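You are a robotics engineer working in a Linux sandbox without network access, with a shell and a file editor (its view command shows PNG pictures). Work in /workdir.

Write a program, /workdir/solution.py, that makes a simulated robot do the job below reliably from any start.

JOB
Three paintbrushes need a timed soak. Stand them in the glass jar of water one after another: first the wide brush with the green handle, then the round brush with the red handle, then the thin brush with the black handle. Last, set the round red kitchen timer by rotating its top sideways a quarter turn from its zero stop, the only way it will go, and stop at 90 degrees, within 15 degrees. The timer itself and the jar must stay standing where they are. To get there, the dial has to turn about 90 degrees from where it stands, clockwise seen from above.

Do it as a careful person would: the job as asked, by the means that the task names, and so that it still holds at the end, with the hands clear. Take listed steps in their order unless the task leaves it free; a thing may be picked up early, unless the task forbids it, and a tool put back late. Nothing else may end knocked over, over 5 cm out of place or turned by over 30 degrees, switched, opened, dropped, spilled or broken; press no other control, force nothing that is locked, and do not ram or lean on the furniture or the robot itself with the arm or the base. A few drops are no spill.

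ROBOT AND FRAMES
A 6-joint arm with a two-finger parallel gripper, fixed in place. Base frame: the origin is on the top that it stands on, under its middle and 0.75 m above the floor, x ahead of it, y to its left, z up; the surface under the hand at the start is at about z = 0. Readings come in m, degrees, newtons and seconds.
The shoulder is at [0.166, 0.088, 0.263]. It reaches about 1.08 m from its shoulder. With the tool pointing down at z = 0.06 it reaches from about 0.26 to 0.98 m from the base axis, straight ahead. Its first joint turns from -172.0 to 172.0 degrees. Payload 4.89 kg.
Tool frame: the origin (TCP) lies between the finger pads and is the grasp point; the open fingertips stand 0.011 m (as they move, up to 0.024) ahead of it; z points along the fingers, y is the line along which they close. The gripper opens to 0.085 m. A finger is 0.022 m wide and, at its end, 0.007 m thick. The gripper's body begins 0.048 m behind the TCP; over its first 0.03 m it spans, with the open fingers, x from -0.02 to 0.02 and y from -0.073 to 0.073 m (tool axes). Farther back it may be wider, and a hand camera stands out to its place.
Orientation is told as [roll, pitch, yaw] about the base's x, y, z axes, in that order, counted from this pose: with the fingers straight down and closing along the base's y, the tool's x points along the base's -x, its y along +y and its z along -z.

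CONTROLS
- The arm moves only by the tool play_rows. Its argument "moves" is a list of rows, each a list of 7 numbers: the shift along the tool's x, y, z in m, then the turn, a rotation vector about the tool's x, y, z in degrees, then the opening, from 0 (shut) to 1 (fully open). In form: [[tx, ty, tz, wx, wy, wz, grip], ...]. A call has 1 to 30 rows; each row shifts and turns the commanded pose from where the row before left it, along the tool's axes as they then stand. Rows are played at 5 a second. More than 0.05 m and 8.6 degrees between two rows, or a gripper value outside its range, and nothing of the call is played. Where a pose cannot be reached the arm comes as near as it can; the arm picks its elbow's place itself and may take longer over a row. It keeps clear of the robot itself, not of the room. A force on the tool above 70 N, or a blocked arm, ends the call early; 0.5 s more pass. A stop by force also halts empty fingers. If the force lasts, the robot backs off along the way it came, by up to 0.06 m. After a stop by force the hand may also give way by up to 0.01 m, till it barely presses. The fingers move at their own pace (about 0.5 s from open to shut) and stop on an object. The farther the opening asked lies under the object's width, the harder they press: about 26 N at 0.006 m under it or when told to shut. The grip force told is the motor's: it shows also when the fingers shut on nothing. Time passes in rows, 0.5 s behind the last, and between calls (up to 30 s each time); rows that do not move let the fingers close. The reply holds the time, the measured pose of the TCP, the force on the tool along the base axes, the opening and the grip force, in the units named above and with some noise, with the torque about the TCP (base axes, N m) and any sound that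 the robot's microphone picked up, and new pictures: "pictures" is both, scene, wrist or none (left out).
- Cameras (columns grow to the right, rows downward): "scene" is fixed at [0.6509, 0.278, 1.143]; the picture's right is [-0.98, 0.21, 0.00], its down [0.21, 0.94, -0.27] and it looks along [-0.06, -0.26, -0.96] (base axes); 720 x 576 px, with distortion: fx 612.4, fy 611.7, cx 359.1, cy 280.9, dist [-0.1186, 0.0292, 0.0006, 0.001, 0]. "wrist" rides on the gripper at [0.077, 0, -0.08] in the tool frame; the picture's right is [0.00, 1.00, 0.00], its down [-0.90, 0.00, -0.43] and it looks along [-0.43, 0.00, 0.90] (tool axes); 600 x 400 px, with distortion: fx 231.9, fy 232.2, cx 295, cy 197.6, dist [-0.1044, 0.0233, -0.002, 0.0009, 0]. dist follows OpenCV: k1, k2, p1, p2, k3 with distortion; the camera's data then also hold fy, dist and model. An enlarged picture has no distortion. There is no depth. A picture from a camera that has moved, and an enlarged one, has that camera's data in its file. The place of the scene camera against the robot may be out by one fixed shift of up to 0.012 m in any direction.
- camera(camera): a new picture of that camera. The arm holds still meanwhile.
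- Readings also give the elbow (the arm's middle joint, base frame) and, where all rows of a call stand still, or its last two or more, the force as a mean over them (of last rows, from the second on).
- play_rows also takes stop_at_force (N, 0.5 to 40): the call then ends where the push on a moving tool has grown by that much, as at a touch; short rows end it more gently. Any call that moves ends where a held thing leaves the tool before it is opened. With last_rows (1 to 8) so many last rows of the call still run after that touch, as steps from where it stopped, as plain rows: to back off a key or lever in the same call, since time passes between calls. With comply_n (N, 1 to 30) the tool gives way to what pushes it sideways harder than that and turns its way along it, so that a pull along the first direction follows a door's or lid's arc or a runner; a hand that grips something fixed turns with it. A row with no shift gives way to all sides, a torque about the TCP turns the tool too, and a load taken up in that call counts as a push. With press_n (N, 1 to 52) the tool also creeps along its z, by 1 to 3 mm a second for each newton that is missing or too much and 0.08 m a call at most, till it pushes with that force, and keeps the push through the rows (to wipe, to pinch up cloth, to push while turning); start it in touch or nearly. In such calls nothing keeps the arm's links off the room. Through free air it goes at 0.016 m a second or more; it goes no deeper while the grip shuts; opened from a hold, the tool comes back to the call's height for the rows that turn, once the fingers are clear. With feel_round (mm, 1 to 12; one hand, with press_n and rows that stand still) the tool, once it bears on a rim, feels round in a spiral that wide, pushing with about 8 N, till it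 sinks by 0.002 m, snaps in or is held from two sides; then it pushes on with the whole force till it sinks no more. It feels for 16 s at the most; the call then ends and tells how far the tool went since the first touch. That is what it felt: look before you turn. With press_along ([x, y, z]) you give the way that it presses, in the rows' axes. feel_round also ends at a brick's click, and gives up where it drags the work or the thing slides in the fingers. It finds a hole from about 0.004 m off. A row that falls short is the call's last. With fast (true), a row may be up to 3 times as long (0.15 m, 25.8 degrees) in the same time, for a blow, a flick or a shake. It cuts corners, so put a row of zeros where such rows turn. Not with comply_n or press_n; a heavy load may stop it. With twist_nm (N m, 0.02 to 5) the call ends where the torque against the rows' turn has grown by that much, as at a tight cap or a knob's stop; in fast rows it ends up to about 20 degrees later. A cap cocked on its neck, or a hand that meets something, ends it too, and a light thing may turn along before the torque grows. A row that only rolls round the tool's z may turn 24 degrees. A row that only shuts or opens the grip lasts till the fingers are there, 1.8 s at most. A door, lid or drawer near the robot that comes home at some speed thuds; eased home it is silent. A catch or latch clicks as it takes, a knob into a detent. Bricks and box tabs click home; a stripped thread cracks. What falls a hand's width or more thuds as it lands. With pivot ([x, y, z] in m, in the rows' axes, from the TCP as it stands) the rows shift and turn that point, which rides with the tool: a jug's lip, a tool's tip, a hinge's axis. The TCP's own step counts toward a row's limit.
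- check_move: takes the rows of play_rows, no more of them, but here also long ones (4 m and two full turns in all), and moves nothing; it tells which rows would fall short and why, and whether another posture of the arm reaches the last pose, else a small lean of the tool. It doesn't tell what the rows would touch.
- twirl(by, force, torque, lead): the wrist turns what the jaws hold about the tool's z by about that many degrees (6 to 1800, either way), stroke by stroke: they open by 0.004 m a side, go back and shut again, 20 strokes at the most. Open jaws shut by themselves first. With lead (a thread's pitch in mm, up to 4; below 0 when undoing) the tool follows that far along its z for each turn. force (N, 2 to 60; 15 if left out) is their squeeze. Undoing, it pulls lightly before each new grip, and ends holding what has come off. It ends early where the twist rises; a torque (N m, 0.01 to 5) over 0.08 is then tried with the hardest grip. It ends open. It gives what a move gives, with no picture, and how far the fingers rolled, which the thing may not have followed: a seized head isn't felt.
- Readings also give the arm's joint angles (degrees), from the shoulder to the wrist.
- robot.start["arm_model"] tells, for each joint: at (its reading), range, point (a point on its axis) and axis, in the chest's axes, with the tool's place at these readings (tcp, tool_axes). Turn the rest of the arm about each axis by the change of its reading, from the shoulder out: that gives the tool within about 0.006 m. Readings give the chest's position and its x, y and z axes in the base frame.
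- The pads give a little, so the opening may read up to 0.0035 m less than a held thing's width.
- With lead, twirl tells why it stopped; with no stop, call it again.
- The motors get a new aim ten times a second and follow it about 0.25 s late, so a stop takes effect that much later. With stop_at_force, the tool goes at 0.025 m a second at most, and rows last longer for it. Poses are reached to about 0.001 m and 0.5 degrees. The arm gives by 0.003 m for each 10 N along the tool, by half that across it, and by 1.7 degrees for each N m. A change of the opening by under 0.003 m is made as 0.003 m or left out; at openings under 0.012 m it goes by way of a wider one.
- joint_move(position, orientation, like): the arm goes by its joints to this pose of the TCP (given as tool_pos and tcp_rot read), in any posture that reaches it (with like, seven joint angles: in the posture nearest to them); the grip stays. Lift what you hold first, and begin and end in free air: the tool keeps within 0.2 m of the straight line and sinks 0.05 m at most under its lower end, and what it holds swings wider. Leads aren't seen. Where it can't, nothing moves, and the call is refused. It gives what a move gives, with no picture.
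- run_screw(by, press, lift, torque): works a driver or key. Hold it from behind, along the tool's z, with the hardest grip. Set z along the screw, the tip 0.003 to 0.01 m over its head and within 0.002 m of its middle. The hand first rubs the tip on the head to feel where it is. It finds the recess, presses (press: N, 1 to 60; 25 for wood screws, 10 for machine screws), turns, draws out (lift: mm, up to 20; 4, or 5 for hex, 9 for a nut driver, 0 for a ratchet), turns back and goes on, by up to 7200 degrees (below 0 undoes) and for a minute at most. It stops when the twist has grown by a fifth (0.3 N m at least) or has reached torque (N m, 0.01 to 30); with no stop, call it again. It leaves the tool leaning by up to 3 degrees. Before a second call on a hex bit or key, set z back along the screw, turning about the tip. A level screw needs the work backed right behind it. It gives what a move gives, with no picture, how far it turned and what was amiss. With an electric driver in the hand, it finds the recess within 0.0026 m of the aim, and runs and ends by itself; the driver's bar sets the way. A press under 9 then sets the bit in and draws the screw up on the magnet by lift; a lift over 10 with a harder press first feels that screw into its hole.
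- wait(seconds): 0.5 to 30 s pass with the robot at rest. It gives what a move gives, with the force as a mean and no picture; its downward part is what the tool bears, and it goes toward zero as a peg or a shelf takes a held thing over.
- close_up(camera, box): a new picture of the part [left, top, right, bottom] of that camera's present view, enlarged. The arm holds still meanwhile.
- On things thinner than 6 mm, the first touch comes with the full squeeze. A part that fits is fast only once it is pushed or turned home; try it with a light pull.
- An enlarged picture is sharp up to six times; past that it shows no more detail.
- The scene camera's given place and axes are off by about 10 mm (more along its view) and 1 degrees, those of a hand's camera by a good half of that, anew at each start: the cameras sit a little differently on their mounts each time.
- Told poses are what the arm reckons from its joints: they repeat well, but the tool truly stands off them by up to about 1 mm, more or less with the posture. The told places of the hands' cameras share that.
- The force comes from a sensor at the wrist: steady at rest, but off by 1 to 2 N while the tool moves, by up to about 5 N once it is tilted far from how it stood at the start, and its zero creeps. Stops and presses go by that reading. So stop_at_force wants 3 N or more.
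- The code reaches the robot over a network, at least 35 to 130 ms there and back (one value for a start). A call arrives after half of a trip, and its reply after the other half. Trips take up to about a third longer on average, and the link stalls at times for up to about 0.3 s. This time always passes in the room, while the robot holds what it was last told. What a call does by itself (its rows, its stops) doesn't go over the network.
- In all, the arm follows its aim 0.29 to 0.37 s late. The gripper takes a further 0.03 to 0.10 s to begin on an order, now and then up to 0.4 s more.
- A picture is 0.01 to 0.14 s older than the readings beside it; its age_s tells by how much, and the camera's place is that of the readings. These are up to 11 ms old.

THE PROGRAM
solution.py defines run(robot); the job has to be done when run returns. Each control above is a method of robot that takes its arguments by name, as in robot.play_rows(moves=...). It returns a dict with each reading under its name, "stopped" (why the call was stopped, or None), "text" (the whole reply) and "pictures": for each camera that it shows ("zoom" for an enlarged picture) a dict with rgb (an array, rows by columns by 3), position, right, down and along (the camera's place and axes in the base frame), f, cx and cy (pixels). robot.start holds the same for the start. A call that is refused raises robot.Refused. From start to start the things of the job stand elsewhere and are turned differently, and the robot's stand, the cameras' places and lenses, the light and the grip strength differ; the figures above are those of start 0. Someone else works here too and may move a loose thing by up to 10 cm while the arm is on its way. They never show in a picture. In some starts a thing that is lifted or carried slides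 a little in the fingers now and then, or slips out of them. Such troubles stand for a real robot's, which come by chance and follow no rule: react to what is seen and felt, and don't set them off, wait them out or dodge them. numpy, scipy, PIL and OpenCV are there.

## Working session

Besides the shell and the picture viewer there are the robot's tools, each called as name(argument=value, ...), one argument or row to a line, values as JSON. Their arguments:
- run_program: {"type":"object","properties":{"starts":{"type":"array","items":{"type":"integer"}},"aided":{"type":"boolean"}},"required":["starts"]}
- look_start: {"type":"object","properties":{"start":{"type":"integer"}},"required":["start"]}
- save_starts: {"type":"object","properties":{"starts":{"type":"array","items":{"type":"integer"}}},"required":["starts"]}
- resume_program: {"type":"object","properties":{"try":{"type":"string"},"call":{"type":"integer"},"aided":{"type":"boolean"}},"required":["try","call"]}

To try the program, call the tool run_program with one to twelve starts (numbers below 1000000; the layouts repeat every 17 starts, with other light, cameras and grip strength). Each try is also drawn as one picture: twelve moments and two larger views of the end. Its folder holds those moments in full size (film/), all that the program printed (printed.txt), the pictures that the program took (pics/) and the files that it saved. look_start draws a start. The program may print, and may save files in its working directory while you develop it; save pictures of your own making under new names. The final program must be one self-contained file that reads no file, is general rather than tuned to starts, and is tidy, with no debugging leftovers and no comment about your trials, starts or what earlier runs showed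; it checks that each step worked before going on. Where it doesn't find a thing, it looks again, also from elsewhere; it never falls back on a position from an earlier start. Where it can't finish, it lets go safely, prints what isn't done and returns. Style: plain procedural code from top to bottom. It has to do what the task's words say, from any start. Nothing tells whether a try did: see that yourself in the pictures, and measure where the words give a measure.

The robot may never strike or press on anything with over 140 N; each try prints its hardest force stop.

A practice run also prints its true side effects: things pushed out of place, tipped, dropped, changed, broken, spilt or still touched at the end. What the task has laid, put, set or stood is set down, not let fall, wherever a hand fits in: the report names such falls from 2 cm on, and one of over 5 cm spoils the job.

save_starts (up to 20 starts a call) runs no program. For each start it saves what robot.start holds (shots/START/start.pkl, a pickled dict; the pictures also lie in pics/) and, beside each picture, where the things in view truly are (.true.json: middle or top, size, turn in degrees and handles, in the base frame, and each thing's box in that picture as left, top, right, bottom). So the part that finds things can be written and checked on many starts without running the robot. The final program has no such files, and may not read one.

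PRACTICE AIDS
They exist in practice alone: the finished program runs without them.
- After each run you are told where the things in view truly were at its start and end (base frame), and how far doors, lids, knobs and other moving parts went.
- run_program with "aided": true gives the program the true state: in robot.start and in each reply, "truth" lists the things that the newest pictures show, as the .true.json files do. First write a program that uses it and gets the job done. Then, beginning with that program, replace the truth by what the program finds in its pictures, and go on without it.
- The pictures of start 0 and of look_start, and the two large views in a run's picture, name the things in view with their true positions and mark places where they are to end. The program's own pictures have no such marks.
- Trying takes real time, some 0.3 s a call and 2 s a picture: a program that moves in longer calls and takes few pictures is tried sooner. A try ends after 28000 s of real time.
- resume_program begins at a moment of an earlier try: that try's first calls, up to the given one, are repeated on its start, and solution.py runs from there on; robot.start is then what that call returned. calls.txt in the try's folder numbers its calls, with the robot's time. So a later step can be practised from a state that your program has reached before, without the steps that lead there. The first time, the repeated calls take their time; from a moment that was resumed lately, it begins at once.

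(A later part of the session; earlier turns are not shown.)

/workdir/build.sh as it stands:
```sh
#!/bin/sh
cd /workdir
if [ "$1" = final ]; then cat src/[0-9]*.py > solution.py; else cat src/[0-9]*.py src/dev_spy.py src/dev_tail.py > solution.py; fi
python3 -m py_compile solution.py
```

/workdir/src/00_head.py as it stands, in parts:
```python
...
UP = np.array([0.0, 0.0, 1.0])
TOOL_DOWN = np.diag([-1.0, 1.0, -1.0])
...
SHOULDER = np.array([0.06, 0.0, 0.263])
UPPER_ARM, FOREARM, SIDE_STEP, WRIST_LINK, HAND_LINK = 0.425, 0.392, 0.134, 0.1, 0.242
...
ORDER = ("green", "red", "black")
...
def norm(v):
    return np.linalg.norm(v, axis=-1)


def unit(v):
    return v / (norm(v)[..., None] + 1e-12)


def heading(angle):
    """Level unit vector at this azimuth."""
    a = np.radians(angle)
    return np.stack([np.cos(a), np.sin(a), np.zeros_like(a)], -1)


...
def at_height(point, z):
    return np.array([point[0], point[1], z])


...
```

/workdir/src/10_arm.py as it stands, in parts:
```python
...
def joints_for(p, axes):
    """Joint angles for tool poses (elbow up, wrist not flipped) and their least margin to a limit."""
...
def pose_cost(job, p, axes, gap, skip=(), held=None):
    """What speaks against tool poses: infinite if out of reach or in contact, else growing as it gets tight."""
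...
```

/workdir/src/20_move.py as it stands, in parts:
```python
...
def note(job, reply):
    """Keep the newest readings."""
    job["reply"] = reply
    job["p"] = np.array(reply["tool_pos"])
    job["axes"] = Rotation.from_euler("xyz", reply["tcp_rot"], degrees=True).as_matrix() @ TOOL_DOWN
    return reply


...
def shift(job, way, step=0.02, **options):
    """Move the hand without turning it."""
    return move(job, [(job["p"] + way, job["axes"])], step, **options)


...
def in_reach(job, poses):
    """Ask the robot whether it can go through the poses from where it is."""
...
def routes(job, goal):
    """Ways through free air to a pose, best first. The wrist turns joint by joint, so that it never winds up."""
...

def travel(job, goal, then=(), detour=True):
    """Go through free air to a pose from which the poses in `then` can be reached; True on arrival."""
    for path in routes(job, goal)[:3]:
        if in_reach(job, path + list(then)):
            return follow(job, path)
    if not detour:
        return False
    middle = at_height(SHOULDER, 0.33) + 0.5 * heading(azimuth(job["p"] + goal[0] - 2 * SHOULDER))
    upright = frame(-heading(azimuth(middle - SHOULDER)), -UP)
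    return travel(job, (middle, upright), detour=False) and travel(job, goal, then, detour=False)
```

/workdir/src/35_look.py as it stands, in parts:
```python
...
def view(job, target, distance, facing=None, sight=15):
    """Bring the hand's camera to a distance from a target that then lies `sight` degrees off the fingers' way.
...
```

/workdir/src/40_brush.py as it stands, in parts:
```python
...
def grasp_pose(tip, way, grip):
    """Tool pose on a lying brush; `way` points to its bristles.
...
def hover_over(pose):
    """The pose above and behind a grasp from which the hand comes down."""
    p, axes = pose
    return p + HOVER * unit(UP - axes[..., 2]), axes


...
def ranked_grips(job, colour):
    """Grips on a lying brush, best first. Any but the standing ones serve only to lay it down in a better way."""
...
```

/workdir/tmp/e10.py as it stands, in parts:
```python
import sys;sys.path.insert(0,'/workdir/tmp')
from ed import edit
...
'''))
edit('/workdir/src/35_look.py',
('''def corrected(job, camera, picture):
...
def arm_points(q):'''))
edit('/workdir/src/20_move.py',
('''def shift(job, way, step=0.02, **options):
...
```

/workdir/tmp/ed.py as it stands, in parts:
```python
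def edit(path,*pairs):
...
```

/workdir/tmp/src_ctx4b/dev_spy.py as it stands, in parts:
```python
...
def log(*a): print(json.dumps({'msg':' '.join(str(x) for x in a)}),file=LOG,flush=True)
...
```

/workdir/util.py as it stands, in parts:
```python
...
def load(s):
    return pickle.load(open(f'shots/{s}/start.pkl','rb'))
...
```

```bash
cd /workdir && cat src/35_look* src/60_run* && cat lib.py
```

```text
# ---------------------------------------------------------------- looking

ENOUGH = {"green": 0.45, "red": 0.45, "black": 0.45, "jar": 0.3, "timer": 0.55}     # least match that counts as a find


def corrected(job, camera, picture):
    """A picture with its camera's measured place instead of the told one."""
    offset = job["offset"][camera]
    return dict(picture, position=picture["position"] + (job["axes"] @ offset if camera == "wrist" else offset))


def look(job, camera, middle=None, radius=None):
    """A new picture; with a middle and a radius, an enlarged one of that ball."""
    if middle is None:
        return with_layers(corrected(job, camera, job["robot"].camera(camera=camera)["pictures"][camera]))
    whole = dict(job["cameras"][camera])
    if camera == "wrist":
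        whole.update({axis: job["axes"] @ whole[axis] for axis in CAMERA_AXES},
                     position=job["p"] + job["axes"] @ whole["position"])
    whole = corrected(job, camera, whole)
    size = np.array(whole["rgb"].shape[1::-1])
    half = size * np.clip(radius * whole["f"] / dot(middle - whole["position"], whole["along"]) / size[1], 1 / 12, 0.45)
    centre = np.clip(project(whole, middle), half, size - half)
    reply = job["robot"].close_up(camera=camera, box=[int(v) for v in (*(centre - half), *(centre + half))])
    return with_layers(corrected(job, camera, reply["pictures"]["zoom"]))


def view(job, target, distance, facing=None, sight=15):
    """Bring the hand's camera to a distance from a target that then lies `sight` degrees off the fingers' way.

    The camera stands toward the azimuth `facing` if one is given and can be reached. True on arrival.
    """
    tilts = np.repeat([0, 15, 30], [1, 8, 8])
    leans = turn(heading(45.0 * np.arange(len(tilts))), tilts)
    axes = (leans[:, None] @ frame(heading(np.arange(0, 360, 15.0)), -UP)).reshape(-1, 3, 3)
    ahead = np.array([-np.sin(np.radians(sight)), 0, np.cos(np.radians(sight))])
    p = target - axes @ (job["cameras"]["wrist"]["position"] + distance * ahead)
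    cost = pose_cost(job, p, axes, job["gap"], held=job["held"]) + np.repeat(tilts, 24) / 12
    cost += joint_way(job, p, axes) / 200
    if facing is not None:
        cost += 4 * norm(heading(azimuth(axes[..., 0])) - heading(facing))
    return any(travel(job, (p[i], axes[i])) for i in np.argsort(cost)[:5] if np.isfinite(cost[i]))


def note_place(job, name, points):
    """Keep where a thing has been found."""
    job["seen at"].append(at_height(points.mean(0), 0))
    if name in ORDER:
        job["lying"][name] = points
    else:
        job["places"][name] = at_height(points[0], 0)


def search(job, name, camera, picture):
    """Look for a thing all over a picture and make sure of it in an enlarged one; True if it was found."""
    middle = picture["position"] - picture["along"] * picture["position"][2] / min(picture["along"][2], -0.5)
    jar = job["places"].get("jar") if name in ORDER else None
    spots = finds(picture, name, middle, 0.85 if camera == "scene" else 0.45, 14 if name == "black" else 6)
    best, best_score = None, ENOUGH[name]
    for spot, likeness in spots[:5]:
        if likeness > 0.08 and best_score < ENOUGH[name] + 0.13:
            close = look(job, camera, spot.mean(0), 0.125 if name in ORDER else 0.09)
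            for points, score in finds(close, name, spot.mean(0), 0.06, 2):
                if score > best_score and (jar is None or segment_distance(jar, *points) > JAR_BORE):
                    best, best_score = points, score
    if best is not None:
        note_place(job, name, best)
    return best is not None


def locate(job, name):
    """Find a brush on the table, the jar or the timer anew; where it doesn't show, look from over the other things."""
    if search(job, name, "scene", look(job, "scene")):
        return True
    set_gap(job, FULL_GAP if job["held"] is None else job["gap"])
    scene = job["cameras"]["scene"]
    aim = scene["position"] - scene["along"] * scene["position"][2] / scene["along"][2]
    spots = [at_height(job["p"], 0)] * bool(job["seen at"]) + job["seen at"] + [aim]
    for i, spot in enumerate(spots):
        if all(norm(spot - earlier) > 0.15 for earlier in spots[:i]) and view(job, spot, 0.42):
            if any(search(job, name, camera, look(job, camera)) for camera in ("scene", "wrist")):
                return True
    return False


def look_down_at(job, name, distance, facing=None, depth=0.0):
    """Look at the jar or the timer from above, wherever it is now; gives the picture and the middle seen in it."""
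    for _ in range(3):
        target = at_height(job["places"][name], SEEN_AT[name])
        if not view(job, target, distance, facing):
            raise Trouble(f"the hand's camera cannot get over the {name}")
        picture = look(job, "wrist", target + 0.03 * UP, 0.1)
        spot = finds(picture, name, target, 0.07, 2)[0][0][0]
        middle, score = round_thing(picture, name, spot, depth)
        if score > ENOUGH[name] + 0.15:
            note_place(job, name, middle[None])
            if norm((middle - target)[:2]) < 0.04:
                return picture, middle
        elif not locate(job, name):
            break
    raise Trouble(f"the {name} cannot be found")


def calibrate(job):
    """Find how far both cameras stand off their told places, from where the jar's rim shows as the hand turns."""
    by_scene = job["places"]["jar"]
    middles, turns = [], []
    for _ in range(6):
        facing = azimuth(turns[-1][:, 0]) + 120 if turns else None
        middles.append(look_down_at(job, "jar", 0.2, facing, depth=0.008)[1])
        turns.append(job["axes"])
        if len(turns) >= 3:
            # For each view: seen middle + axes @ offset = the rim's true middle. The last rows keep the offset small.
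            terms = np.concatenate([np.c_[axes, -np.eye(3, 2)] for axes in turns[-3:]] + [0.05 * np.eye(3, 5)])
            wanted = np.concatenate([SEEN_AT["jar"] * UP - middle for middle in middles[-3:]] + [np.zeros(3)])
            solution = np.linalg.lstsq(terms, wanted, rcond=None)[0]
            if np.abs(terms @ solution - wanted).max() < 0.004:
                break
    else:
        raise Trouble("the views of the jar do not agree")
    job["places"]["jar"] = at_height(solution[3:], 0)
    job["offset"]["wrist"] = solution[:3]
    if norm(job["places"]["jar"] - by_scene) < 0.045:
        job["offset"]["scene"] = job["places"]["jar"] - by_scene
        for things, name in [(job["places"], "timer")] + [(job["lying"], colour) for colour in ORDER]:
            if name in things:
                things[name] = things[name] + job["offset"]["scene"]


def stereo_pair(job, target, facing):
    """Two pictures from high over a target, the second taken a little to the right; None if the arm can't."""
    if view(job, target, 0.48, facing):
        for step in (0.06, -0.06):
            beside = [(job["p"] + step * job["axes"][:, 1], job["axes"])]
            if in_reach(job, beside):
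                first = look(job, "wrist")
                if move(job, beside):
                    return [first, look(job, "wrist")][::1 if step > 0 else -1]
    return None


def map_table(job):
    """Measure how tall the other things around the work are, and where the table's top is bare."""
    grid = level_grid(np.zeros(3), REACH, MAP_STEP)
    clear = is_wood(look(job, "scene"), grid) | (room_to(job, grid) < 0.03)
    bare, heights = np.zeros_like(clear), np.zeros(clear.shape)
    for target in [job["places"]["jar"], *(ends[1] for ends in job["lying"].values()), job["places"]["timer"]]:
        unseen = ndimage.binary_opening(~clear & (heights == 0), iterations=1) & (norm(grid - target) < 0.35)
        pair = stereo_pair(job, target, azimuth((grid[unseen] - target).sum(0)) + 90)
        if pair:
            points, camera = stereo_points(*pair)
            level = sample(dict(camera, layers={"z": points[..., 2]}), "z", grid)
            wood = is_wood(pair[0], grid)
            clear |= wood | (level < FLAT)
            bare |= wood & (np.abs(level) < FLAT)
            points = points[(points[..., 2] > FLAT) & (points[..., 2] < 0.24)]
            points = points[(room_to(job, points) > 0.03) & (norm(points - SHOULDER) > 0.24)]
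            np.maximum.at(heights, map_cells(points)[:2], points[:, 2])
    heights[ndimage.binary_opening(~clear & (heights == 0), iterations=1)] = UNSEEN_HEIGHT
    job["bare around"] = MAP_STEP * ndimage.distance_transform_edt(ndimage.median_filter(bare, 5))
    heights = ndimage.rank_filter(heights, -4, 3) * (job["bare around"] < 0.035)
    free = heights[..., None] <= np.maximum(np.arange(MAP_LEVELS) * MAP_STEP, FLAT)
    job["to clutter"] = MAP_STEP * ndimage.distance_transform_edt(free)


def survey(job):
    """Find the things of the job, calibrate the cameras and map the table."""
    first = with_layers(job["robot"].start["pictures"]["scene"])
    missing = [name for name in ("jar", "timer", *ORDER) if not search(job, name, "scene", first)]
    for name in missing:
        if not locate(job, name):
            raise Trouble(f"the {TITLE[name]} cannot be found")
    set_gap(job, FULL_GAP)
    calibrate(job)
    map_table(job)


def look_into_jar(job, colours, least=0.47):
    """See from two sides or more which of these brushes stand in the jar, and how."""
    set_gap(job, FULL_GAP)
    opposite = azimuth(sum((tip - end for tip, end in job["standing"].values()), UP))
    views = []
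    for swing in (50, -50, 0, 180):
        picture, _ = look_down_at(job, "jar", 0.28, opposite + swing)
        views.append(dict(picture, position=picture["position"] - job["places"]["jar"]))
        if len(views) >= 2:
            standing = {}
            for colour in sorted(colours, key=ORDER.index):
                ends, score = standing_brush(views[-2:], colour, np.zeros(3))
                if score > least:
                    standing[colour] = job["places"]["jar"] + ends
                    for picture in views[-2:] * (colour != "black"):
                        blot_out(picture, colour, *ends)
            if len(standing) == len(colours):
                break
    job["standing"] = standing


# ---------------------------------------------------------------- the job

def new_job(robot):
    """All that is known while working: the hand's state, the cameras, and where the things are."""
    cells = level_grid(np.zeros(3), REACH, MAP_STEP).shape[:2]
    job = {"robot": robot, "gap": FULL_GAP, "held": None, "bumps": 0,
           "cameras": dict(robot.start["pictures"]), "offset": {"scene": np.zeros(3), "wrist": np.zeros(3)},
           "lying": {}, "standing": {}, "places": {}, "seen at": [], "last seen": np.zeros(3), "last grip": None,
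           "to clutter": np.ones((*cells, MAP_LEVELS)), "bare around": np.zeros(cells)}
    note(job, robot.start)
    wrist = job["cameras"]["wrist"]
    job["cameras"]["wrist"] = dict(wrist, position=(wrist["position"] - job["p"]) @ job["axes"],
                                   **{axis: wrist[axis] @ job["axes"] for axis in CAMERA_AXES})
    return job


def stop_safely(job, colour):
    """Set down what is still held, and take the hand up."""
    if holds_brush(job):
        try:
            lay_down(job, colour)
        except Trouble:
            shift(job, -job["p"][2] * UP, 0.004, stop_at_force=3)
            let_go(job)
    shift(job, max(0.25 - job["p"][2], 0) * UP, stop_at_force=10)


def run(robot):
    """Survey the table, soak the brushes in their order, then set the timer and look at the jar once more."""
    job = new_job(robot)
    colour, timer_set = None, False
    try:
        survey(job)
        for _ in range(6):
            waiting = [colour for colour in ORDER if colour not in job["standing"]]
            if waiting:
                colour = waiting[0]
                soak(job, colour)
            elif not timer_set:
                set_timer(job)
                timer_set = True
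                look_into_jar(job, ORDER, least=0.35)
    except (Trouble, robot.Refused) as trouble:
        print(f"Stopped: {trouble}.")
        stop_safely(job, colour)
    undone = [f"the {TITLE[colour]} is not in the jar" for colour in ORDER if colour not in job["standing"]]
    undone += [] if timer_set else ["the timer is not set"]
    print("Not done: " + "; ".join(undone) + "." if undone else "Done: three brushes soak and the timer is set.")
import glob
exec(''.join(open(f).read() for f in sorted(glob.glob('/workdir/src/[0-9]*.py'))))
```

```bash
cd /workdir && cat src/40_brush* src/50_timer*
```

```text
# ---------------------------------------------------------------- brushes

OPEN_FOR_BRUSH = 0.036
OPEN_TO_LET_GO = 0.028
HOVER = 0.075


def grasp_pose(tip, way, grip):
    """Tool pose on a lying brush; `way` points to its bristles.

    A grip is: its distance from the tip, the fingers' slant along the brush, 1 if the camera stands toward the tip
    (else -1), and a skew, by which the shutting fingers turn the brush on the table.
    """
    reach, slant, side, skew = np.moveaxis(np.array(grip, float)[..., None], -2, 0)
    cos, sin = np.cos(np.radians(slant)), np.sin(np.radians(slant))
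    turned = heading(azimuth(way) + skew[..., 0])
    axes = frame(side * (cos * turned + sin * UP), sin * turned - cos * UP)
    p = (tip - reach * way - PINCH * axes[..., 2]) * (1, 1, 0)
    return p + (FINGER_END * cos + FINGER_HALF * np.abs(sin) + 0.001) * UP, axes


def grip_of(held):
    """The grip that goes with a held brush's ends."""
    way = unit(held[0] - held[1])
    return dot(held[0] - PINCH * UP, way), np.clip(np.degrees(np.arcsin(way[2])), -45, 45), np.sign(way[0]), 0


def hover_over(pose):
    """The pose above and behind a grasp from which the hand comes down."""
    p, axes = pose
    return p + HOVER * unit(UP - axes[..., 2]), axes


def grasp_cost(job, colour, tip, way, grip):
    """What speaks against a grip on a lying brush, other brushes under the fingers included."""
    p, axes = grasp_pose(tip, way, grip)
    cost = pose_cost(job, p, axes, OPEN_FOR_BRUSH) + pose_cost(job, *hover_over((p, axes)), OPEN_FOR_BRUSH)
    swept = (p + PINCH * axes[..., 2])[..., None, :] + np.linspace(-0.025, 0.025, 5)[:, None] * axes[..., None, :, 1]
    for other, ends in job["lying"].items():
        if other != colour:
            cost = cost + 30 * np.maximum(1 - segment_distance(swept, *ends).min(-1) / 0.028, 0)
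    return cost


def standing_grips(colour):
    """Grips from which a brush can be stood in the jar."""
    return [(BRUSH_LENGTH[colour] - 0.047, slant, 1, 0) for slant in (30, 35, 25, 20)]


def ranked_grips(job, colour):
    """Grips on a lying brush, best first. Any but the standing ones serve only to lay it down in a better way."""
    tip, end = job["lying"][colour]
    reaches = (0.03, 0.045, 0.06, 0.08, 0.1, 0.12, 0.14)
    others = list(itertools.product(reaches, range(-40, 41, 10), (1, -1), (0, -15, 15, -30, 30)))
    reach, slant, side, skew = np.transpose(others)
    flattest = 20 if colour == "black" else 0       # only a slanted finger's corner gets down to so thin a handle
    drawbacks = 8 + abs(abs(slant) - flattest) / 10 + abs(reach - 0.08) * 40 + abs(skew) / 5
    drawbacks = drawbacks + (side * slant < 0) + (side < 0)
    grips = standing_grips(colour) + others
    costs = np.r_[0, 0.4, 0.7, 1.3, drawbacks] + grasp_cost(job, colour, tip, unit(tip - end), grips)
    costs += [grip == job["last grip"] for grip in grips]
    return [grips[i] for i in np.argsort(costs) if np.isfinite(costs[i])]


def holds_brush(job):
    """Whether the brush that was picked up is still between the fingers."""
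    if job["reply"]["finger_gap"] < 0.0015:
        job["held"] = None
    return job["held"] is not None


def hover_over_brush(job, colour):
    """Bring the open hand over a brush and look, until the brush is where the hand is; gives the grip, or None."""
    for _ in range(4):
        tip, end = job["lying"][colour]
        for grip in ranked_grips(job, colour)[:12]:
            pose = grasp_pose(tip, unit(tip - end), grip)
            if travel(job, hover_over(pose), [pose]):
                break
        else:
            raise Trouble(f"the {TITLE[colour]} is out of reach")
        found = finds(look(job, "wrist"), colour, (tip + end) / 2, 0.14, 4)
        if not found or found[0][1] < ENOUGH[colour] - 0.15:
            return None
        job["lying"][colour] = found[0][0]
        if norm(job["lying"][colour] - (tip, end)).max() < 0.012:
            return grip
    return None


def between_fingers(job, colour, tip, end, reach):
    """Whether the brush still lies about midway between the open fingers."""
    asides = np.linspace(-0.006, 0.006, 25)[:, None] * job["axes"][:, 1]
    stations = max(reach - 0.015, FERRULE_END) + np.linspace(0, 0.03, 11)
    return shades(look(job, "wrist"), colour, colour, tip + asides, end + asides, stations)[1].mean(-1).max() > 0.25


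def look_at_held(job):
    """An enlarged picture of the front of the held brush."""
    tip, end = job["p"] + job["held"] @ job["axes"].T
    return look(job, "wrist", tip + 0.055 * unit(end - tip), 0.06)


def note_grip(job, colour, sure):
    """See exactly how the brush lies in the shut hand, and note its markings.

    False if it doesn't seem to be held as planned, unless its place was `sure`.
    """
    picture = look_at_held(job)
    planned = job["p"] + job["axes"] @ job["held"][0]

    def match(tips, ends):      # a splash of paint can pass for the ferrule's edge, so the planned place is preferred
        return brush_match(picture, colour, tips, ends, 0.09) - 0.15 * (norm(tips - planned) > 0.012)

    held, score = fit_in_hand(job, job["held"], match, np.arange(-0.06, 0.06, 0.002), [0])
    if score > 0.35 and norm(held[0] - job["held"][0]) < 0.012:
        job["held"] = held
    elif not sure:
        return False
    job["as gripped"] = job["held"], markings(picture, colour, *(job["p"] + job["held"] @ job["axes"].T))
    return True


def follow_slip(job, colour):
    """See whether the brush has slid in the fingers; gives how far its tip has gone since the last look."""
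    picture = look_at_held(job)
    gripped, marks = job["as gripped"]
    slides = [0] if colour == "black" else np.arange(-0.004, 0.021, 0.002)      # a plain handle doesn't show a slide
    held, score = fit_in_hand(job, gripped, lambda tips, ends: markings(picture, colour, tips, ends) @ marks,
                              slides, np.arange(-10, 41.0))
    if score < 0.3:
        return np.inf
    gone, job["held"] = norm(held[0] - job["held"][0]), held
    return gone


def pick_up(job, colour):
    """Take a brush from the table, if it is there; True if the grip will do for standing it in the jar."""
    set_gap(job, OPEN_FOR_BRUSH + 0.02)
    grip = hover_over_brush(job, colour)
    tip, end = ends = job["lying"].pop(colour)
    if grip is None:
        return False
    will_do = grip in standing_grips(colour)
    sure = norm(ends - job["last seen"]).max() < 0.008      # it has been found lying just so twice
    job["last seen"], job["last grip"] = ends, grip
    p, axes = grasp_pose(tip, unit(tip - end), grip)
    job["gap"] = OPEN_FOR_BRUSH
    if move(job, [(hover_over((p, axes))[0] * 0.4 + p * 0.6, axes)], 0.02, stop_at_force=8):
        move(job, [(p + 0.008 * UP, axes), (p - 0.006 * UP, axes)], 0.003, stop_at_force=3)
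    on_table = job["p"][2] < p[2] + 0.008
    if on_table and (sure or between_fingers(job, colour, tip, end, grip[0])):
        if colour != "black":       # shutting fingers grow longer, and only the thinnest handle needs them to scrape
            shift(job, 0.0012 * UP)
        set_gap(job, 0.016)
        set_gap(job, 0.0)
        pinched = tip - grip[0] * unit(tip - end)
        job["held"] = ((pinched + (ends - pinched) @ turn(UP, grip[3]).T - job["p"]) @ job["axes"]) * (1, 0, 1)
    if holds_brush(job) and (not will_do or note_grip(job, colour, sure)):
        job["last grip"] = None
        move(job, [hover_over((job["p"], job["axes"]))], 0.015)
    else:
        let_go(job)
    return will_do


def let_go(job):
    """Open the fingers a little and draw them off the brush."""
    set_gap(job, OPEN_TO_LET_GO)
    job["held"] = None
    shift(job, HOVER * unit(UP - 2 * job["axes"][:, 2]), 0.015)


def ranked_beds(job, colour):
    """Bare places (tip, way) for the held brush from which it can be taken up by a better grip, best first."""
    length = BRUSH_LENGTH[colour]
    grid = level_grid(np.zeros(3), REACH, MAP_STEP)[::2, ::2]
    middles = grid[(job["bare around"][::2, ::2] > 0.04) & (norm(grid - SHOULDER) < 0.9)]
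    way = np.tile(heading(np.arange(0, 360, 15.0)), (len(middles), 1))
    tips = np.repeat(middles, 24, 0) + way * length / 2
    points = tips[:, None] - np.linspace(0, length, 9)[:, None] * way[:, None]
    room = np.min([job["bare around"][map_cells(points)[:2]], room_to(job, points) - 0.01]
                  + [segment_distance(points, *ends) for ends in job["lying"].values()], (0, 2))
    tips, way, room = tips[room > 0.03], way[room > 0.03], room[room > 0.03]
    cost = (grasp_cost(job, colour, tips, way, grip_of(job["held"]))
            + grasp_cost(job, colour, tips, way, standing_grips(colour)[0])
            + 3 * norm(tips - job["p"]) + 3 * norm(tips - job["places"]["jar"]) + 6 * np.maximum(1 - room / 0.09, 0))
    return [(tips[i], way[i]) for i in np.argsort(cost)[:8] if np.isfinite(cost[i])]


def lay_down(job, colour):
    """Lay the held brush on a bare part of the table, turned so that it can be taken up by a better grip."""
    for tip, way in ranked_beds(job, colour):
        pose = grasp_pose(tip, way, grip_of(job["held"]))
        if travel(job, hover_over(pose), [pose]) or not holds_brush(job):
            break
    else:
        raise Trouble(f"there is no free place to lay the {TITLE[colour]} down")
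    if not holds_brush(job):
        return
    p, axes = pose
    if move(job, [(p + 0.02 * UP, axes)], 0.005, stop_at_force=6):
        move(job, [(p + 0.001 * UP, axes)], 0.003, stop_at_force=4)
    job["lying"][colour] = np.array([tip, tip - BRUSH_LENGTH[colour] * way])
    let_go(job)


def entry_pose(held, foot, rise, spin):
    """Tool pose that puts the held brush's tip on the foot point with its handle along `rise`."""
    tip, end = held
    down = unit(tip - end)
    in_hand = frame(unit(UP - down[2] * down), down)
    across = heading(spin)
    axes = frame(unit(across - dot(across, rise)[..., None] * rise), -rise) @ in_hand.T
    return foot - axes @ tip, axes


def ranked_entries(job, colour, tried):
    """Ways to put the held brush in the jar, best first: (foot point, direction upward, spin about it)."""
    jar, radius = job["places"]["jar"], BRUSH_RADIUS[colour]
    disc = np.concatenate([np.zeros((1, 3)), heading(np.arange(0, 360, 45.0)) / 2, heading(np.arange(0, 360, 22.5))])
    foot = jar + JAR_FLOOR * UP + np.repeat(disc, len(disc), 0) * (JAR_BORE - 0.011)
    mouth = jar + JAR_HEIGHT * UP + np.tile(disc, (len(disc), 1)) * (JAR_BORE - radius - 0.007)
    rise = unit(mouth - foot)
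    stations = np.linspace(0, 0.2, 41)[:, None]
    points = foot[:, None] + stations * rise[:, None]
    room = np.min([np.full(len(foot), 0.012)] + [segment_distance(points, *ends).min(1) - radius - BRUSH_RADIUS[other]
                                                  for other, ends in job["standing"].items()], 0)
    lean = np.degrees(np.arccos(rise[:, 2]))
    line_cost = 8 * (1 - room / 0.012) + abs(lean - 14) / 6
    line_cost += 30 * norm((foot - jar)[:, :2]) + 70 * norm((mouth - jar)[:, :2])
    for earlier_foot, earlier_rise in tried:
        line_cost += 4 * np.maximum(1 - norm(points - earlier_foot - stations * earlier_rise).mean(1) / 0.02, 0)
    overhang = jar + 0.08 * unit(rise * (1, 1, 0))       # a brush sinks the way it leans: keep it off the work to come
    for place in [job["places"]["timer"], *(end for _, end in job["lying"].values())]:
        line_cost += 4 * np.maximum(1 - norm(overhang - place) / 0.14, 0)
    best = np.repeat(np.argsort(line_cost)[:150], 24)
    foot, rise, spin = foot[best], rise[best], np.tile(np.arange(0, 360, 15.0), 150)
    p, axes = entry_pose(job["held"], foot, rise, spin)
    tilt = np.degrees(np.arccos(-axes[:, 2, 2]))
    cost = line_cost[best] + tilt / 10 + joint_way(job, p, axes) / 150
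    for back, weight in ((0, 1), (0.04, 0.3), (0.17, 0.3)):
        cost += weight * pose_cost(job, p + back * rise, axes, OPEN_TO_LET_GO)
    return [(foot[i], rise[i], spin[i]) for i in np.argsort(cost)[:8] if np.isfinite(cost[i])]


def stand_in_jar(job, colour):
    """Carry the held brush to the jar, lower it to the bottom and let go; False if it is dropped or still held."""
    tried = []
    for _ in range(5):
        for foot, rise, spin in ranked_entries(job, colour, tried):
            p, axes = entry_pose(job["held"], foot, rise, spin)
            if travel(job, (p + 0.17 * rise, axes), [(p, axes)]) or not holds_brush(job):
                break
        else:
            return False
        slip = follow_slip(job, colour) if holds_brush(job) else np.inf
        if slip > (0.03 if colour == "black" else 0.08):
            return False
        if slip > 0.007:
            continue
        p, axes = entry_pose(job["held"], foot, rise, spin)
        if move(job, [(p + 0.12 * rise, axes)], 0.02):
            move(job, [(p, axes)], 0.004, stop_at_force=3)
        if not holds_brush(job):
            shift(job, 0.1 * rise, 0.015)
            return True
        if dot(job["p"] - p, rise) < 0.016:
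            shift(job, 0.001 * rise)
            let_go(job)
            shift(job, 0.06 * UP)
            job["standing"][colour] = np.array([foot, foot + BRUSH_LENGTH[colour] * rise])
            return True
        move(job, [(p + 0.17 * rise, axes)], 0.015)
        tried.append((foot, rise))
        look_down_at(job, "jar", 0.3)
        if not holds_brush(job):
            return False
    return False


def soak(job, colour):
    """Get a brush to stand in the jar beside those that are there, and see that it does."""
    for _ in range(16):
        if colour not in job["lying"] and not locate(job, colour):
            look_into_jar(job, {*job["standing"], colour}, least=0.35)
            if colour in job["standing"]:
                return
            raise Trouble(f"the {TITLE[colour]} cannot be found")
        if pick_up(job, colour) and holds_brush(job) and stand_in_jar(job, colour):
            look_into_jar(job, {*job["standing"], colour})
            if colour in job["standing"]:
                return
        if holds_brush(job):
            lay_down(job, colour)
    raise Trouble(f"the {TITLE[colour]} could not be stood in the jar")


# ---------------------------------------------------------------- timer

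OPEN_FOR_TIMER = 0.02
TIMER_PRESS = 13.0      # newtons; the push keeps the timer's loose base from turning with its top
DIAL_GOAL = 91          # it runs back slowly by itself


def read_timer(job, facing):
    """Look at the timer from one side after another until the pointer on its base shows.

    Gives the pointer's azimuth (None if it stays hidden) and, for each azimuth, how well the digits fit a zero there.
    """
    set_gap(job, FULL_GAP)
    ink, pointer = np.zeros(360), None
    for swing in (0, 90, 180, 270):
        target = job["places"]["timer"] + BAND_FOOT * UP
        if view(job, target, 0.26, facing + swing, sight=34):
            side = timer_side(look(job, "wrist", target, 0.045), job["places"]["timer"])
            if side is not None:
                _, azimuths, ink[azimuths], red = side
                if red.max() > 0.4:
                    pointer = azimuths[round(np.average(np.arange(len(red)), weights=red > 0.7 * red.max()))]
                    break
    digits = np.concatenate([np.arange(-4, 5)] + [number + np.arange(-7, 8) for number in (60, 120, 240, 300)])
    return pointer, ink[(np.arange(360)[:, None] + digits) % 360].sum(-1)


def dial_angle(before, now, turned):
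    """How far the dial stands from its zero, by readings from before and after the hand has turned by `turned`."""
    zeros, angles = np.meshgrid(np.arange(360), np.arange(-5, round(turned) + 20))
    fit = now[1][(zeros - angles) % 360] - np.abs(angles - turned) / 40
    pointer = before[0] if now[0] is None else now[0]
    fit = fit + before[1][zeros] if pointer is None else np.where(zeros == pointer, fit, -np.inf)
    return angles.flat[fit.argmax()]


def dial_pose(job, facing, slant):
    """Tool pose with both fingertips on the middle of the timer's top."""
    cos, sin = np.cos(np.radians(slant)), np.sin(np.radians(slant))
    axes = frame(cos * heading(facing) + sin * UP, sin * heading(facing) - cos * UP)
    touch = np.array([-np.sign(slant) * FINGER_HALF, 0, FINGER_END])
    return job["places"]["timer"] + TIMER_HEIGHT * UP - axes @ touch, axes


def ranked_strokes(job, angle):
    """Strokes that turn the dial clockwise by the angle or an even part of it, best first: (facings, slant)."""
    found = []
    for parts, slant, first in itertools.product((1, 2, 3), (0, 15, 25, 35, 45), np.arange(0, 360, 10.0)):
        facings = first - np.linspace(0, angle / parts, int(abs(angle) / parts / 5) + 2)
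        p, axes = dial_pose(job, facings, slant)
        q = joints_for(p, axes)[0]
        cost = pose_cost(job, p, axes, OPEN_FOR_TIMER, ("timer",)) + pose_cost(job, p + 0.04 * UP, axes, OPEN_FOR_TIMER)
        if np.isfinite(cost).all() and np.abs(np.diff(q, axis=0)).max() < 25:
            found.append((cost.max() + slant / 8 + 2 * parts + joint_way(job, p[0], axes[0]) / 150, facings, slant))
    return [stroke[1:] for stroke in sorted(found, key=lambda f: f[0])]


def twist_dial(job, angle):
    """Press the fingertips on the timer's top and twist it clockwise; gives the angle that the hand went through."""
    set_gap(job, OPEN_FOR_TIMER)
    for facings, slant in ranked_strokes(job, angle)[:25]:
        stroke = list(zip(*dial_pose(job, facings, slant)))
        p, axes = stroke[0]
        if travel(job, (p + 0.04 * UP, axes), stroke[:1] + stroke[1::3] + stroke[-1:]):
            break
    else:
        raise Trouble("the timer is out of reach")
    (seen,), score = finds(look(job, "wrist"), "timer", job["places"]["timer"], 0.12, 2)[0]
    if score > 0.7 and norm((seen - job["places"]["timer"])[:2]) > 0.007:
        look_down_at(job, "timer", 0.25)
        return 0.0
    move(job, [(p + 0.014 * UP, axes)], 0.015)
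    move(job, [(p - 0.006 * UP, axes)], 0.003, stop_at_force=3)
    if abs(job["p"][2] - p[2]) > 0.005:     # the fingertips haven't met the flat of the top
        shift(job, 0.04 * UP, 0.01)
        look_down_at(job, "timer", 0.25)
        return 0.0
    press = dict(press_n=TIMER_PRESS, press_along=[float(v) for v in axes.T @ -UP])
    play(job, still_rows(job, 6), **press)
    before = azimuth(job["axes"][:, 1])
    play(job, rows_through(stroke[0], stroke[1:], job["gap"]) + still_rows(job, 2), **press)
    turned = (before - azimuth(job["axes"][:, 1]) + 180) % 360 - 180
    shift(job, 0.04 * UP, 0.01)
    return turned


def set_timer(job):
    """Turn the dial until it is read to stand a quarter turn from its zero."""
    look_down_at(job, "timer", 0.25)
    look_down_at(job, "timer", 0.25, azimuth(job["axes"][:, 0]) + 90)
    before = read_timer(job, azimuth(job["axes"][:, 0]))
    angle = 0.0
    for _ in range(3):
        for _ in range(6):
            if abs(DIAL_GOAL - angle) > 5:
                angle += twist_dial(job, DIAL_GOAL + 2 - angle)
        angle = dial_angle(before, read_timer(job, before[0] or 0), angle)
        if abs(DIAL_GOAL - angle) <= 7:
            return
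    raise Trouble(f"the dial stands at about {angle:.0f} degrees")
```

```bash
cd /workdir && cat src/dev_spy.py src/dev_tail.py; ls runs/021_start11803; tail -30 runs/021_start11803/log.txt; cat runs/021_start11803/calls.txt | tail -20
```

```text
# ================= dev logger
import json,sys
NAME={'green':'wide brush','red':'round brush','black':'liner brush'}
KEEP=set(NAME.values())|{'rinse jar','dial','kitchen timer'}
TR={}
LOG=open('log.jsonl','w')
def log(*a): print(json.dumps({'msg':' '.join(str(x) for x in a)}),file=LOG,flush=True)
class Spy:
    def __init__(s,r): s.r=r;s.start=r.start;s.Refused=r.Refused;s.n=0;s.rec('start',{},r.start)
    def rec(s,name,k,rep):
        tr={t['name']:t for t in rep.get('truth',[]) if t['name'] in KEEP};TR.update(tr)
        f=sys._getframe(2);stack=[]
        while f and f.f_code.co_name!='<module>':
            stack.append(f.f_code.co_name);f=f.f_back
        e={'n':s.n,'call':name,'stack':stack,'rows':len(k.get('moves',[])),'args':{a:b for a,b in k.items() if a!='moves'},'truth':tr,'pics':list(rep.get('pictures',{}))}
        e.update({a:b for a,b in rep.items() if a in('clock','tool_pos','tcp_rot','contact_force','moment','finger_gap','finger_force','stopped','joint angles')})
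        known=('clock','tool_pos','tcp_rot','contact_force','moment','finger_','joint','elbow','chest','mean force','every row')
        e['text']=' | '.join(l for l in rep.get('text','').split('\n') if not l.startswith(known))
        print(json.dumps(e,default=lambda o:o.tolist()),file=LOG,flush=True)
    def __getattr__(s,name):
        def f(**k):
            rep=getattr(s.r,name)(**k);s.n+=1;s.rec(name,k,rep);return rep
        return f
def _wrap(name,fmt):
    f=globals()[name]
    def g(*a,**k):
        r=f(*a,**k)
        try: log(name,fmt(a,r))
        except Exception as e: log(name,'logerr',e)
        return r
    globals()[name]=g
_r=lambda v,k=1000:np.round(np.array(v,float)*k).astype(int).tolist()
def _true_ends(c):
    t=TR[NAME[c]];L=BRUSH_LENGTH[c];m=np.array(t['centre']);s=np.clip((t['foot_top_z'][1]-t['foot_top_z'][0]-2*BRUSH_RADIUS[c]*.9)/L,0,1)
    if s<.1:s=0
    u=heading(t['yaw'])*np.sqrt(1-s*s)-UP*s
    return np.array([m+u*L/2,m-u*L/2])
def _err(job,n):
    if n in ORDER: return _r(norm(job['lying'][n]-_true_ends(n)).max()) if n in job['lying'] and NAME[n] in TR else None
    k={'jar':'rinse jar','timer':'dial'}[n]
    return _r(norm((job['places'][n]-TR[k]['centre'])[:2])) if n in job['places'] and k in TR else None
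_wrap('search',lambda a,r:(a[1],a[2],r,_err(a[0],a[1])))
_wrap('finds',lambda a,r:(a[1],[_r(s,100) for _,s in r[:4]]))
_wrap('locate',lambda a,r:(a[1],r))
_wrap('calibrate',lambda a,r:(_r(a[0]['offset']['wrist']),_r(a[0]['offset']['scene']),_err(a[0],'jar')))
_wrap('look_down_at',lambda a,r:(a[1],_err(a[0],a[1])))
_wrap('hover_over_brush',lambda a,r:(a[1],r and (_r(r[0]),r[1:]),_err(a[0],a[1])))
_wrap('pick_up',lambda a,r:(a[1],_r(a[0]['reply']['finger_gap'],10000)/10))
_sh=shades
def shades(*a):
    r=_sh(*a)
    if sys._getframe(1).f_code.co_name=='between_fingers': log('btw',_r(r[1].mean(-1).max(),100),int(r[1].mean(-1).argmax()-12)/2)
    return r
_wrap('lay_down',lambda a,r:a[1])
_C=[None]
_wrap('fit_in_hand',lambda a,r:(_r(r[1],100),_r(r[0][0]-a[1][0]),min((_r(norm(r[0].mean(0)-(TR[n]['centre']-a[0]['p'])@a[0]['axes'])) for n in NAME.values() if n in TR),default='')))
_mt=map_table
def map_table(job):
    _mt(job);np.savez_compressed('map.npz',c=job['to clutter'].astype(np.float16),b=job['bare around'],lying=np.array([job['lying'][c] for c in ORDER]),places=np.array([job['places'][c] for c in('jar','timer')]))
_wrap('standing_brush',lambda a,r:(a[1],_r(r[1],100),_r(norm(r[0]+at_height(TR['rinse jar']['centre'],0)-_true_ends(a[1]))) if NAME[a[1]] in TR else ''))
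_wrap('ranked_entries',lambda a,r:(len(a[2]),len(r)))
_wrap('timer_side',lambda a,r:r and (_r(r[3].max(),100),_r(norm((r[0]-TR['dial']['centre'])[:2]),10000)/10 if 'dial' in TR else ''))
_wrap('read_timer',lambda a,r:(r[0],int(r[1].argmax()),_r(r[1].max(),1)))
_wrap('dial_angle',lambda a,r:(int(r),_r(a[2],1),TR.get('dial',{}).get('now')))
_wrap('twist_dial',lambda a,r:_r(r,1))
_run=run
def run(robot): _run(Spy(robot))
calls.txt
film
film.png
log.jsonl
map.npz
pics
printed.txt
solution.py
39 80.4 s check_move
40 80.5 s camera
41 81.9 s play_rows
42 82.0 s camera
43 82.4 s check_move
44 89.2 s play_rows
45 92.1 s play_rows
46 92.2 s check_move
47 92.3 s camera
48 93.7 s play_rows
49 93.8 s camera
50 94.1 s check_move
51 100.8 s play_rows
52 103.7 s play_rows
53 103.8 s check_move
54 103.9 s camera
55 105.5 s play_rows
56 105.6 s camera
57 107.6 s play_rows
58 109.7 s play_rowstail: cannot open 'runs/021_start11803/log.txt' for reading: No such file or directory
```

```bash
cd /workdir && cat > tmp/t_stuck.py <<'E'
import sys,json;sys.path.insert(0,'/workdir')
from lib import *
import lib
d='runs/021_start11803'
L=[json.loads(l) for l in open(d+'/log.jsonl')]
m=np.load(d+'/map.npz')
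job={'to clutter':m['c'].astype(float),'bare around':m['b'],'lying':dict(zip(ORDER,m['lying'])),'places':dict(zip(('jar','timer'),m['places'])),'standing':{},'held':None,'gap':0.056,'last grip':None}
for e in L:
    if 'tool_pos' in e and e['n']>=44 and e['call']=='play_rows':
        note(job,e)
        q,mg=joints_for(job['p'],job['axes'])
        print(e['n'],np.round(job['p'],3),np.round(e['tcp_rot']),np.round(q),np.round(e['joint angles']),round(float(mg),1),pose_cost(job,job['p'],job['axes'],0.085), 'wristreach',norm((job['p']-HAND_LINK*job['axes'][:,2]-SHOULDER)[:2]))
e=[e for e in L if e.get('n')==57][0];note(job,e)
tip,end=job['lying']['green']
for g in ranked_grips(job,'green')[:3]:
    pose=grasp_pose(tip,unit(tip-end),g);goal=hover_over(pose)
    print(g,len(routes(job,goal)))
E
python3 tmp/t_stuck.py
```

```text
44 [0.697 0.07  0.375] [  4.  -6. -31.] [ -6.  15.  86. 108.  88.  24.] [ -6.  15.   0.  86. 108.  88.  24.] 78.4 0.0 wristreach 0.6089774712187118
45 [0.618 0.105 0.387] [ -0.  -0. -90.] [-3.  9. 89. 98. 90. 87.] [-3.  9.  0. 89. 98. 90. 87.] 74.8 0.0 wristreach 0.5687601001253079
48 [0.678 0.105 0.386] [ -0.  -0. -90.] [-3. 17. 79. 96. 90. 87.] [-3. 17.  0. 79. 96. 90. 87.] 77.1 0.0 wristreach 0.6277482160602309
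51 [ 0.259 -0.144  0.444] [ -0.   0. 146.] [-70. -40. 116.  76.  90. 144.] [-70. -40.   0. 116.  76.  90. 144.] 30.6 0.0 wristreach 0.24357028714333473
52 [ 0.191 -0.104  0.383] [ -0.   0. 105.] [-92. -59. 128.  68.  90. 163.] [-92. -59.   0. 128.  68.  90. 163.] 11.9 0.33095456489358505 wristreach 0.16627006899632227
55 [ 0.134 -0.119  0.383] [ -0.   0. 105.] [-133.  -69.  127.   58.   90.  122.] [-133.  -68.    0.  127.   58.   90.  123.] -1.0 inf wristreach 0.13906642112984777
57 [ 0.134 -0.119  0.383] [ -0.   0. 105.] [-132.  -68.  127.   58.   90.  123.] [-132.  -68.    0.  127.   58.   90.  123.] -1.0 inf wristreach 0.13947071750077727
58 [ 0.134 -0.119  0.383] [ -0.   0. 105.] [-132.  -68.  127.   58.   90.  123.] [-132.  -68.    0.  127.   58.   90.  123.] -1.0 inf wristreach 0.13947071750077727
(0.045, 0, -1, 0) 0
(0.045, 0, 1, 0) 0
(0.03, 0, -1, 0) 0
```

```bash
cd /workdir && cp -r src tmp/src_ctx5a && cat tmp/ed.py && cat > tmp/e1.py <<'E'
import sys;sys.path.insert(0,'/workdir/tmp')
from ed import edit
edit('/workdir/src/35_look.py',
('''    if view(job, target, 0.48, facing):
        for step in (0.06, -0.06):
            beside = [(job["p"] + step * job["axes"][:, 1], job["axes"])]
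            if in_reach(job, beside):
''','''    if view(job, target, 0.48, facing):
        steps = {step: [(job["p"] + step * job["axes"][:, 1], job["axes"])] for step in (0.06, -0.06)}
        costs = {step: pose_cost(job, *beside[0], job["gap"]) for step, beside in steps.items()}
        for step, beside in sorted(steps.items(), key=lambda item: costs[item[0]]):
            if np.isfinite(costs[step]) and in_reach(job, beside):
'''))
edit('/workdir/src/20_move.py',
('''def travel(job, goal, then=(), detour=True):''','''def edge_free(job):
    """Where the arm stands so tightly that no route can begin, shift the hand up or aside to where it has room."""
    ways = unit(heading(np.arange(0, 360, 30.0)) + np.array([0, 1, 5])[:, None, None] * UP).reshape(-1, 3)
    ways = np.concatenate([np.zeros((1, 3)), 0.04 * ways, 0.08 * ways, 0.12 * ways])
    cost = pose_cost(job, job["p"] + ways, job["axes"], job["gap"], held=job["held"])
    cost += 30 * norm(ways) + 50 * norm(ways[:, :2])
    for i in np.argsort(cost)[:5]:
        if i == 0 or np.isinf(cost[i]):
            return
        if in_reach(job, [(job["p"] + ways[i], job["axes"])]):
            shift(job, ways[i], stop_at_force=8)
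            return


def travel(job, goal, then=(), detour=True):'''),
('''        return False
    middle = at_height(SHOULDER''','''        return False
    edge_free(job)
    middle = at_height(SHOULDER'''))
E
python3 tmp/e1.py && sed -n '/^def stereo_pair/,/^def map_table/p' src/35_look.py
```

```text
def edit(path,*pairs):
    s=open(path).read()
    for a,b in pairs:
        if isinstance(a,tuple):
            i=s.index(a[0]);j=s.index(a[1],i) if a[1] else len(s);s=s[:i]+b+s[j:]
        else:
            assert s.count(a)==1,(path,a,s.count(a));s=s.replace(a,b)
    open(path,'w').write(s)
def stereo_pair(job, target, facing):
    """Two pictures from high over a target, the second taken a little to the right; None if the arm can't."""
    if view(job, target, 0.48, facing):
        steps = {step: [(job["p"] + step * job["axes"][:, 1], job["axes"])] for step in (0.06, -0.06)}
        costs = {step: pose_cost(job, *beside[0], job["gap"]) for step, beside in steps.items()}
        for step, beside in sorted(steps.items(), key=lambda item: costs[item[0]]):
            if np.isfinite(costs[step]) and in_reach(job, beside):
                first = look(job, "wrist")
                if move(job, beside):
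                    return [first, look(job, "wrist")][::1 if step > 0 else -1]
    return None


def map_table(job):
```

```bash
cd /workdir && cat > tmp/t_free.py <<'E'
import sys,json,glob;sys.path.insert(0,'/workdir')
import lib
from lib import *
class Fake:
    Refused=ValueError
    def __init__(s,job): s.job=job
    def check_move(s,moves): return {'text':'every row is in reach'}
    def play_rows(s,moves,**k):
        p,a=s.job['p'].copy(),s.job['axes'].copy()
        for r in moves:
            p=p+a@np.array(r[:3]);a=a@Rotation.from_rotvec(r[3:6],degrees=True).as_matrix()
        return {'tool_pos':p,'tcp_rot':Rotation.from_matrix(a@TOOL_DOWN.T).as_euler('xyz',degrees=True),'stopped':None,'contact_force':[0,0,0],'finger_gap':.05}
rng=np.random.default_rng(0)
tot=bad=ill=0
for d in sorted(glob.glob('runs/019_*'))+['runs/021_start11803']:
    L=[json.loads(l) for l in open(d+'/log.jsonl')]
    m=np.load(d+'/map.npz')
    job={'to clutter':m['c'].astype(float),'bare around':m['b'],'lying':dict(zip(ORDER,m['lying'])),'places':dict(zip(('jar','timer'),m['places'])),'standing':{},'held':None,'gap':0.056,'last grip':None,'bumps':0}
    job['robot']=Fake(job)
    P=[e for e in L if e.get('call')=='play_rows' and e['tool_pos'][2]>0.06]
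    n=0
    for e in [P[-1]]+list(rng.choice(P,400)):
        note(job,e)
        if e is not P[-1]: job['p']=job['p']+rng.normal(0,0.04,3)*(1,1,0.3)
        c=pose_cost(job,job['p'],job['axes'],job['gap'])
        if c<2: continue
        n+=1
        if n>10: break
        p0=job['p'].copy();mg=joints_for(job['p'],job['axes'])[1]
        ok=view(job,job['places']['jar']+0.09*UP,0.28)
        tot+=1;ill+=np.isinf(c);bad+=not ok
        if not ok: print(d,np.round(p0,3),np.round(e['tcp_rot']),c,mg,np.round(job['p'],3))
print(tot,ill,bad)
E
time python3 tmp/t_free.py
```

```text
Traceback (most recent call last):
  File "/workdir/tmp/t_free.py", line 30, in <module>
    ok=view(job,job['places']['jar']+0.09*UP,0.28)
  File "<string>", line 682, in view
KeyError: 'cameras'

real	0m0.630s
user	0m0.724s
sys	0m0.060s
```

```bash
cd /workdir && sed -i "s/'last grip':None,'bumps':0}/'last grip':None,'bumps':0,'cameras':{'wrist':{'position':np.array([0.077,0,-0.08])}}}/" tmp/t_free.py && time python3 tmp/t_free.py
```

```text
120 98 0
real	0m17.062s
user	0m16.966s
sys	0m0.208s
```

```bash
cd /workdir && ./build.sh; python3 -c "
for k in (5,5,2,4,6,7,8,11,12,13,14,15,16): pass
print([ (n,n%17) for n in (11803,20014,20031)])
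print([20009+k for k in range(17)], 20009%17)"
```

```text
[(11803, 5), (20014, 5), (20031, 5)]
[20009, 20010, 20011, 20012, 20013, 20014, 20015, 20016, 20017, 20018, 20019, 20020, 20021, 20022, 20023, 20024, 20025] 0
```

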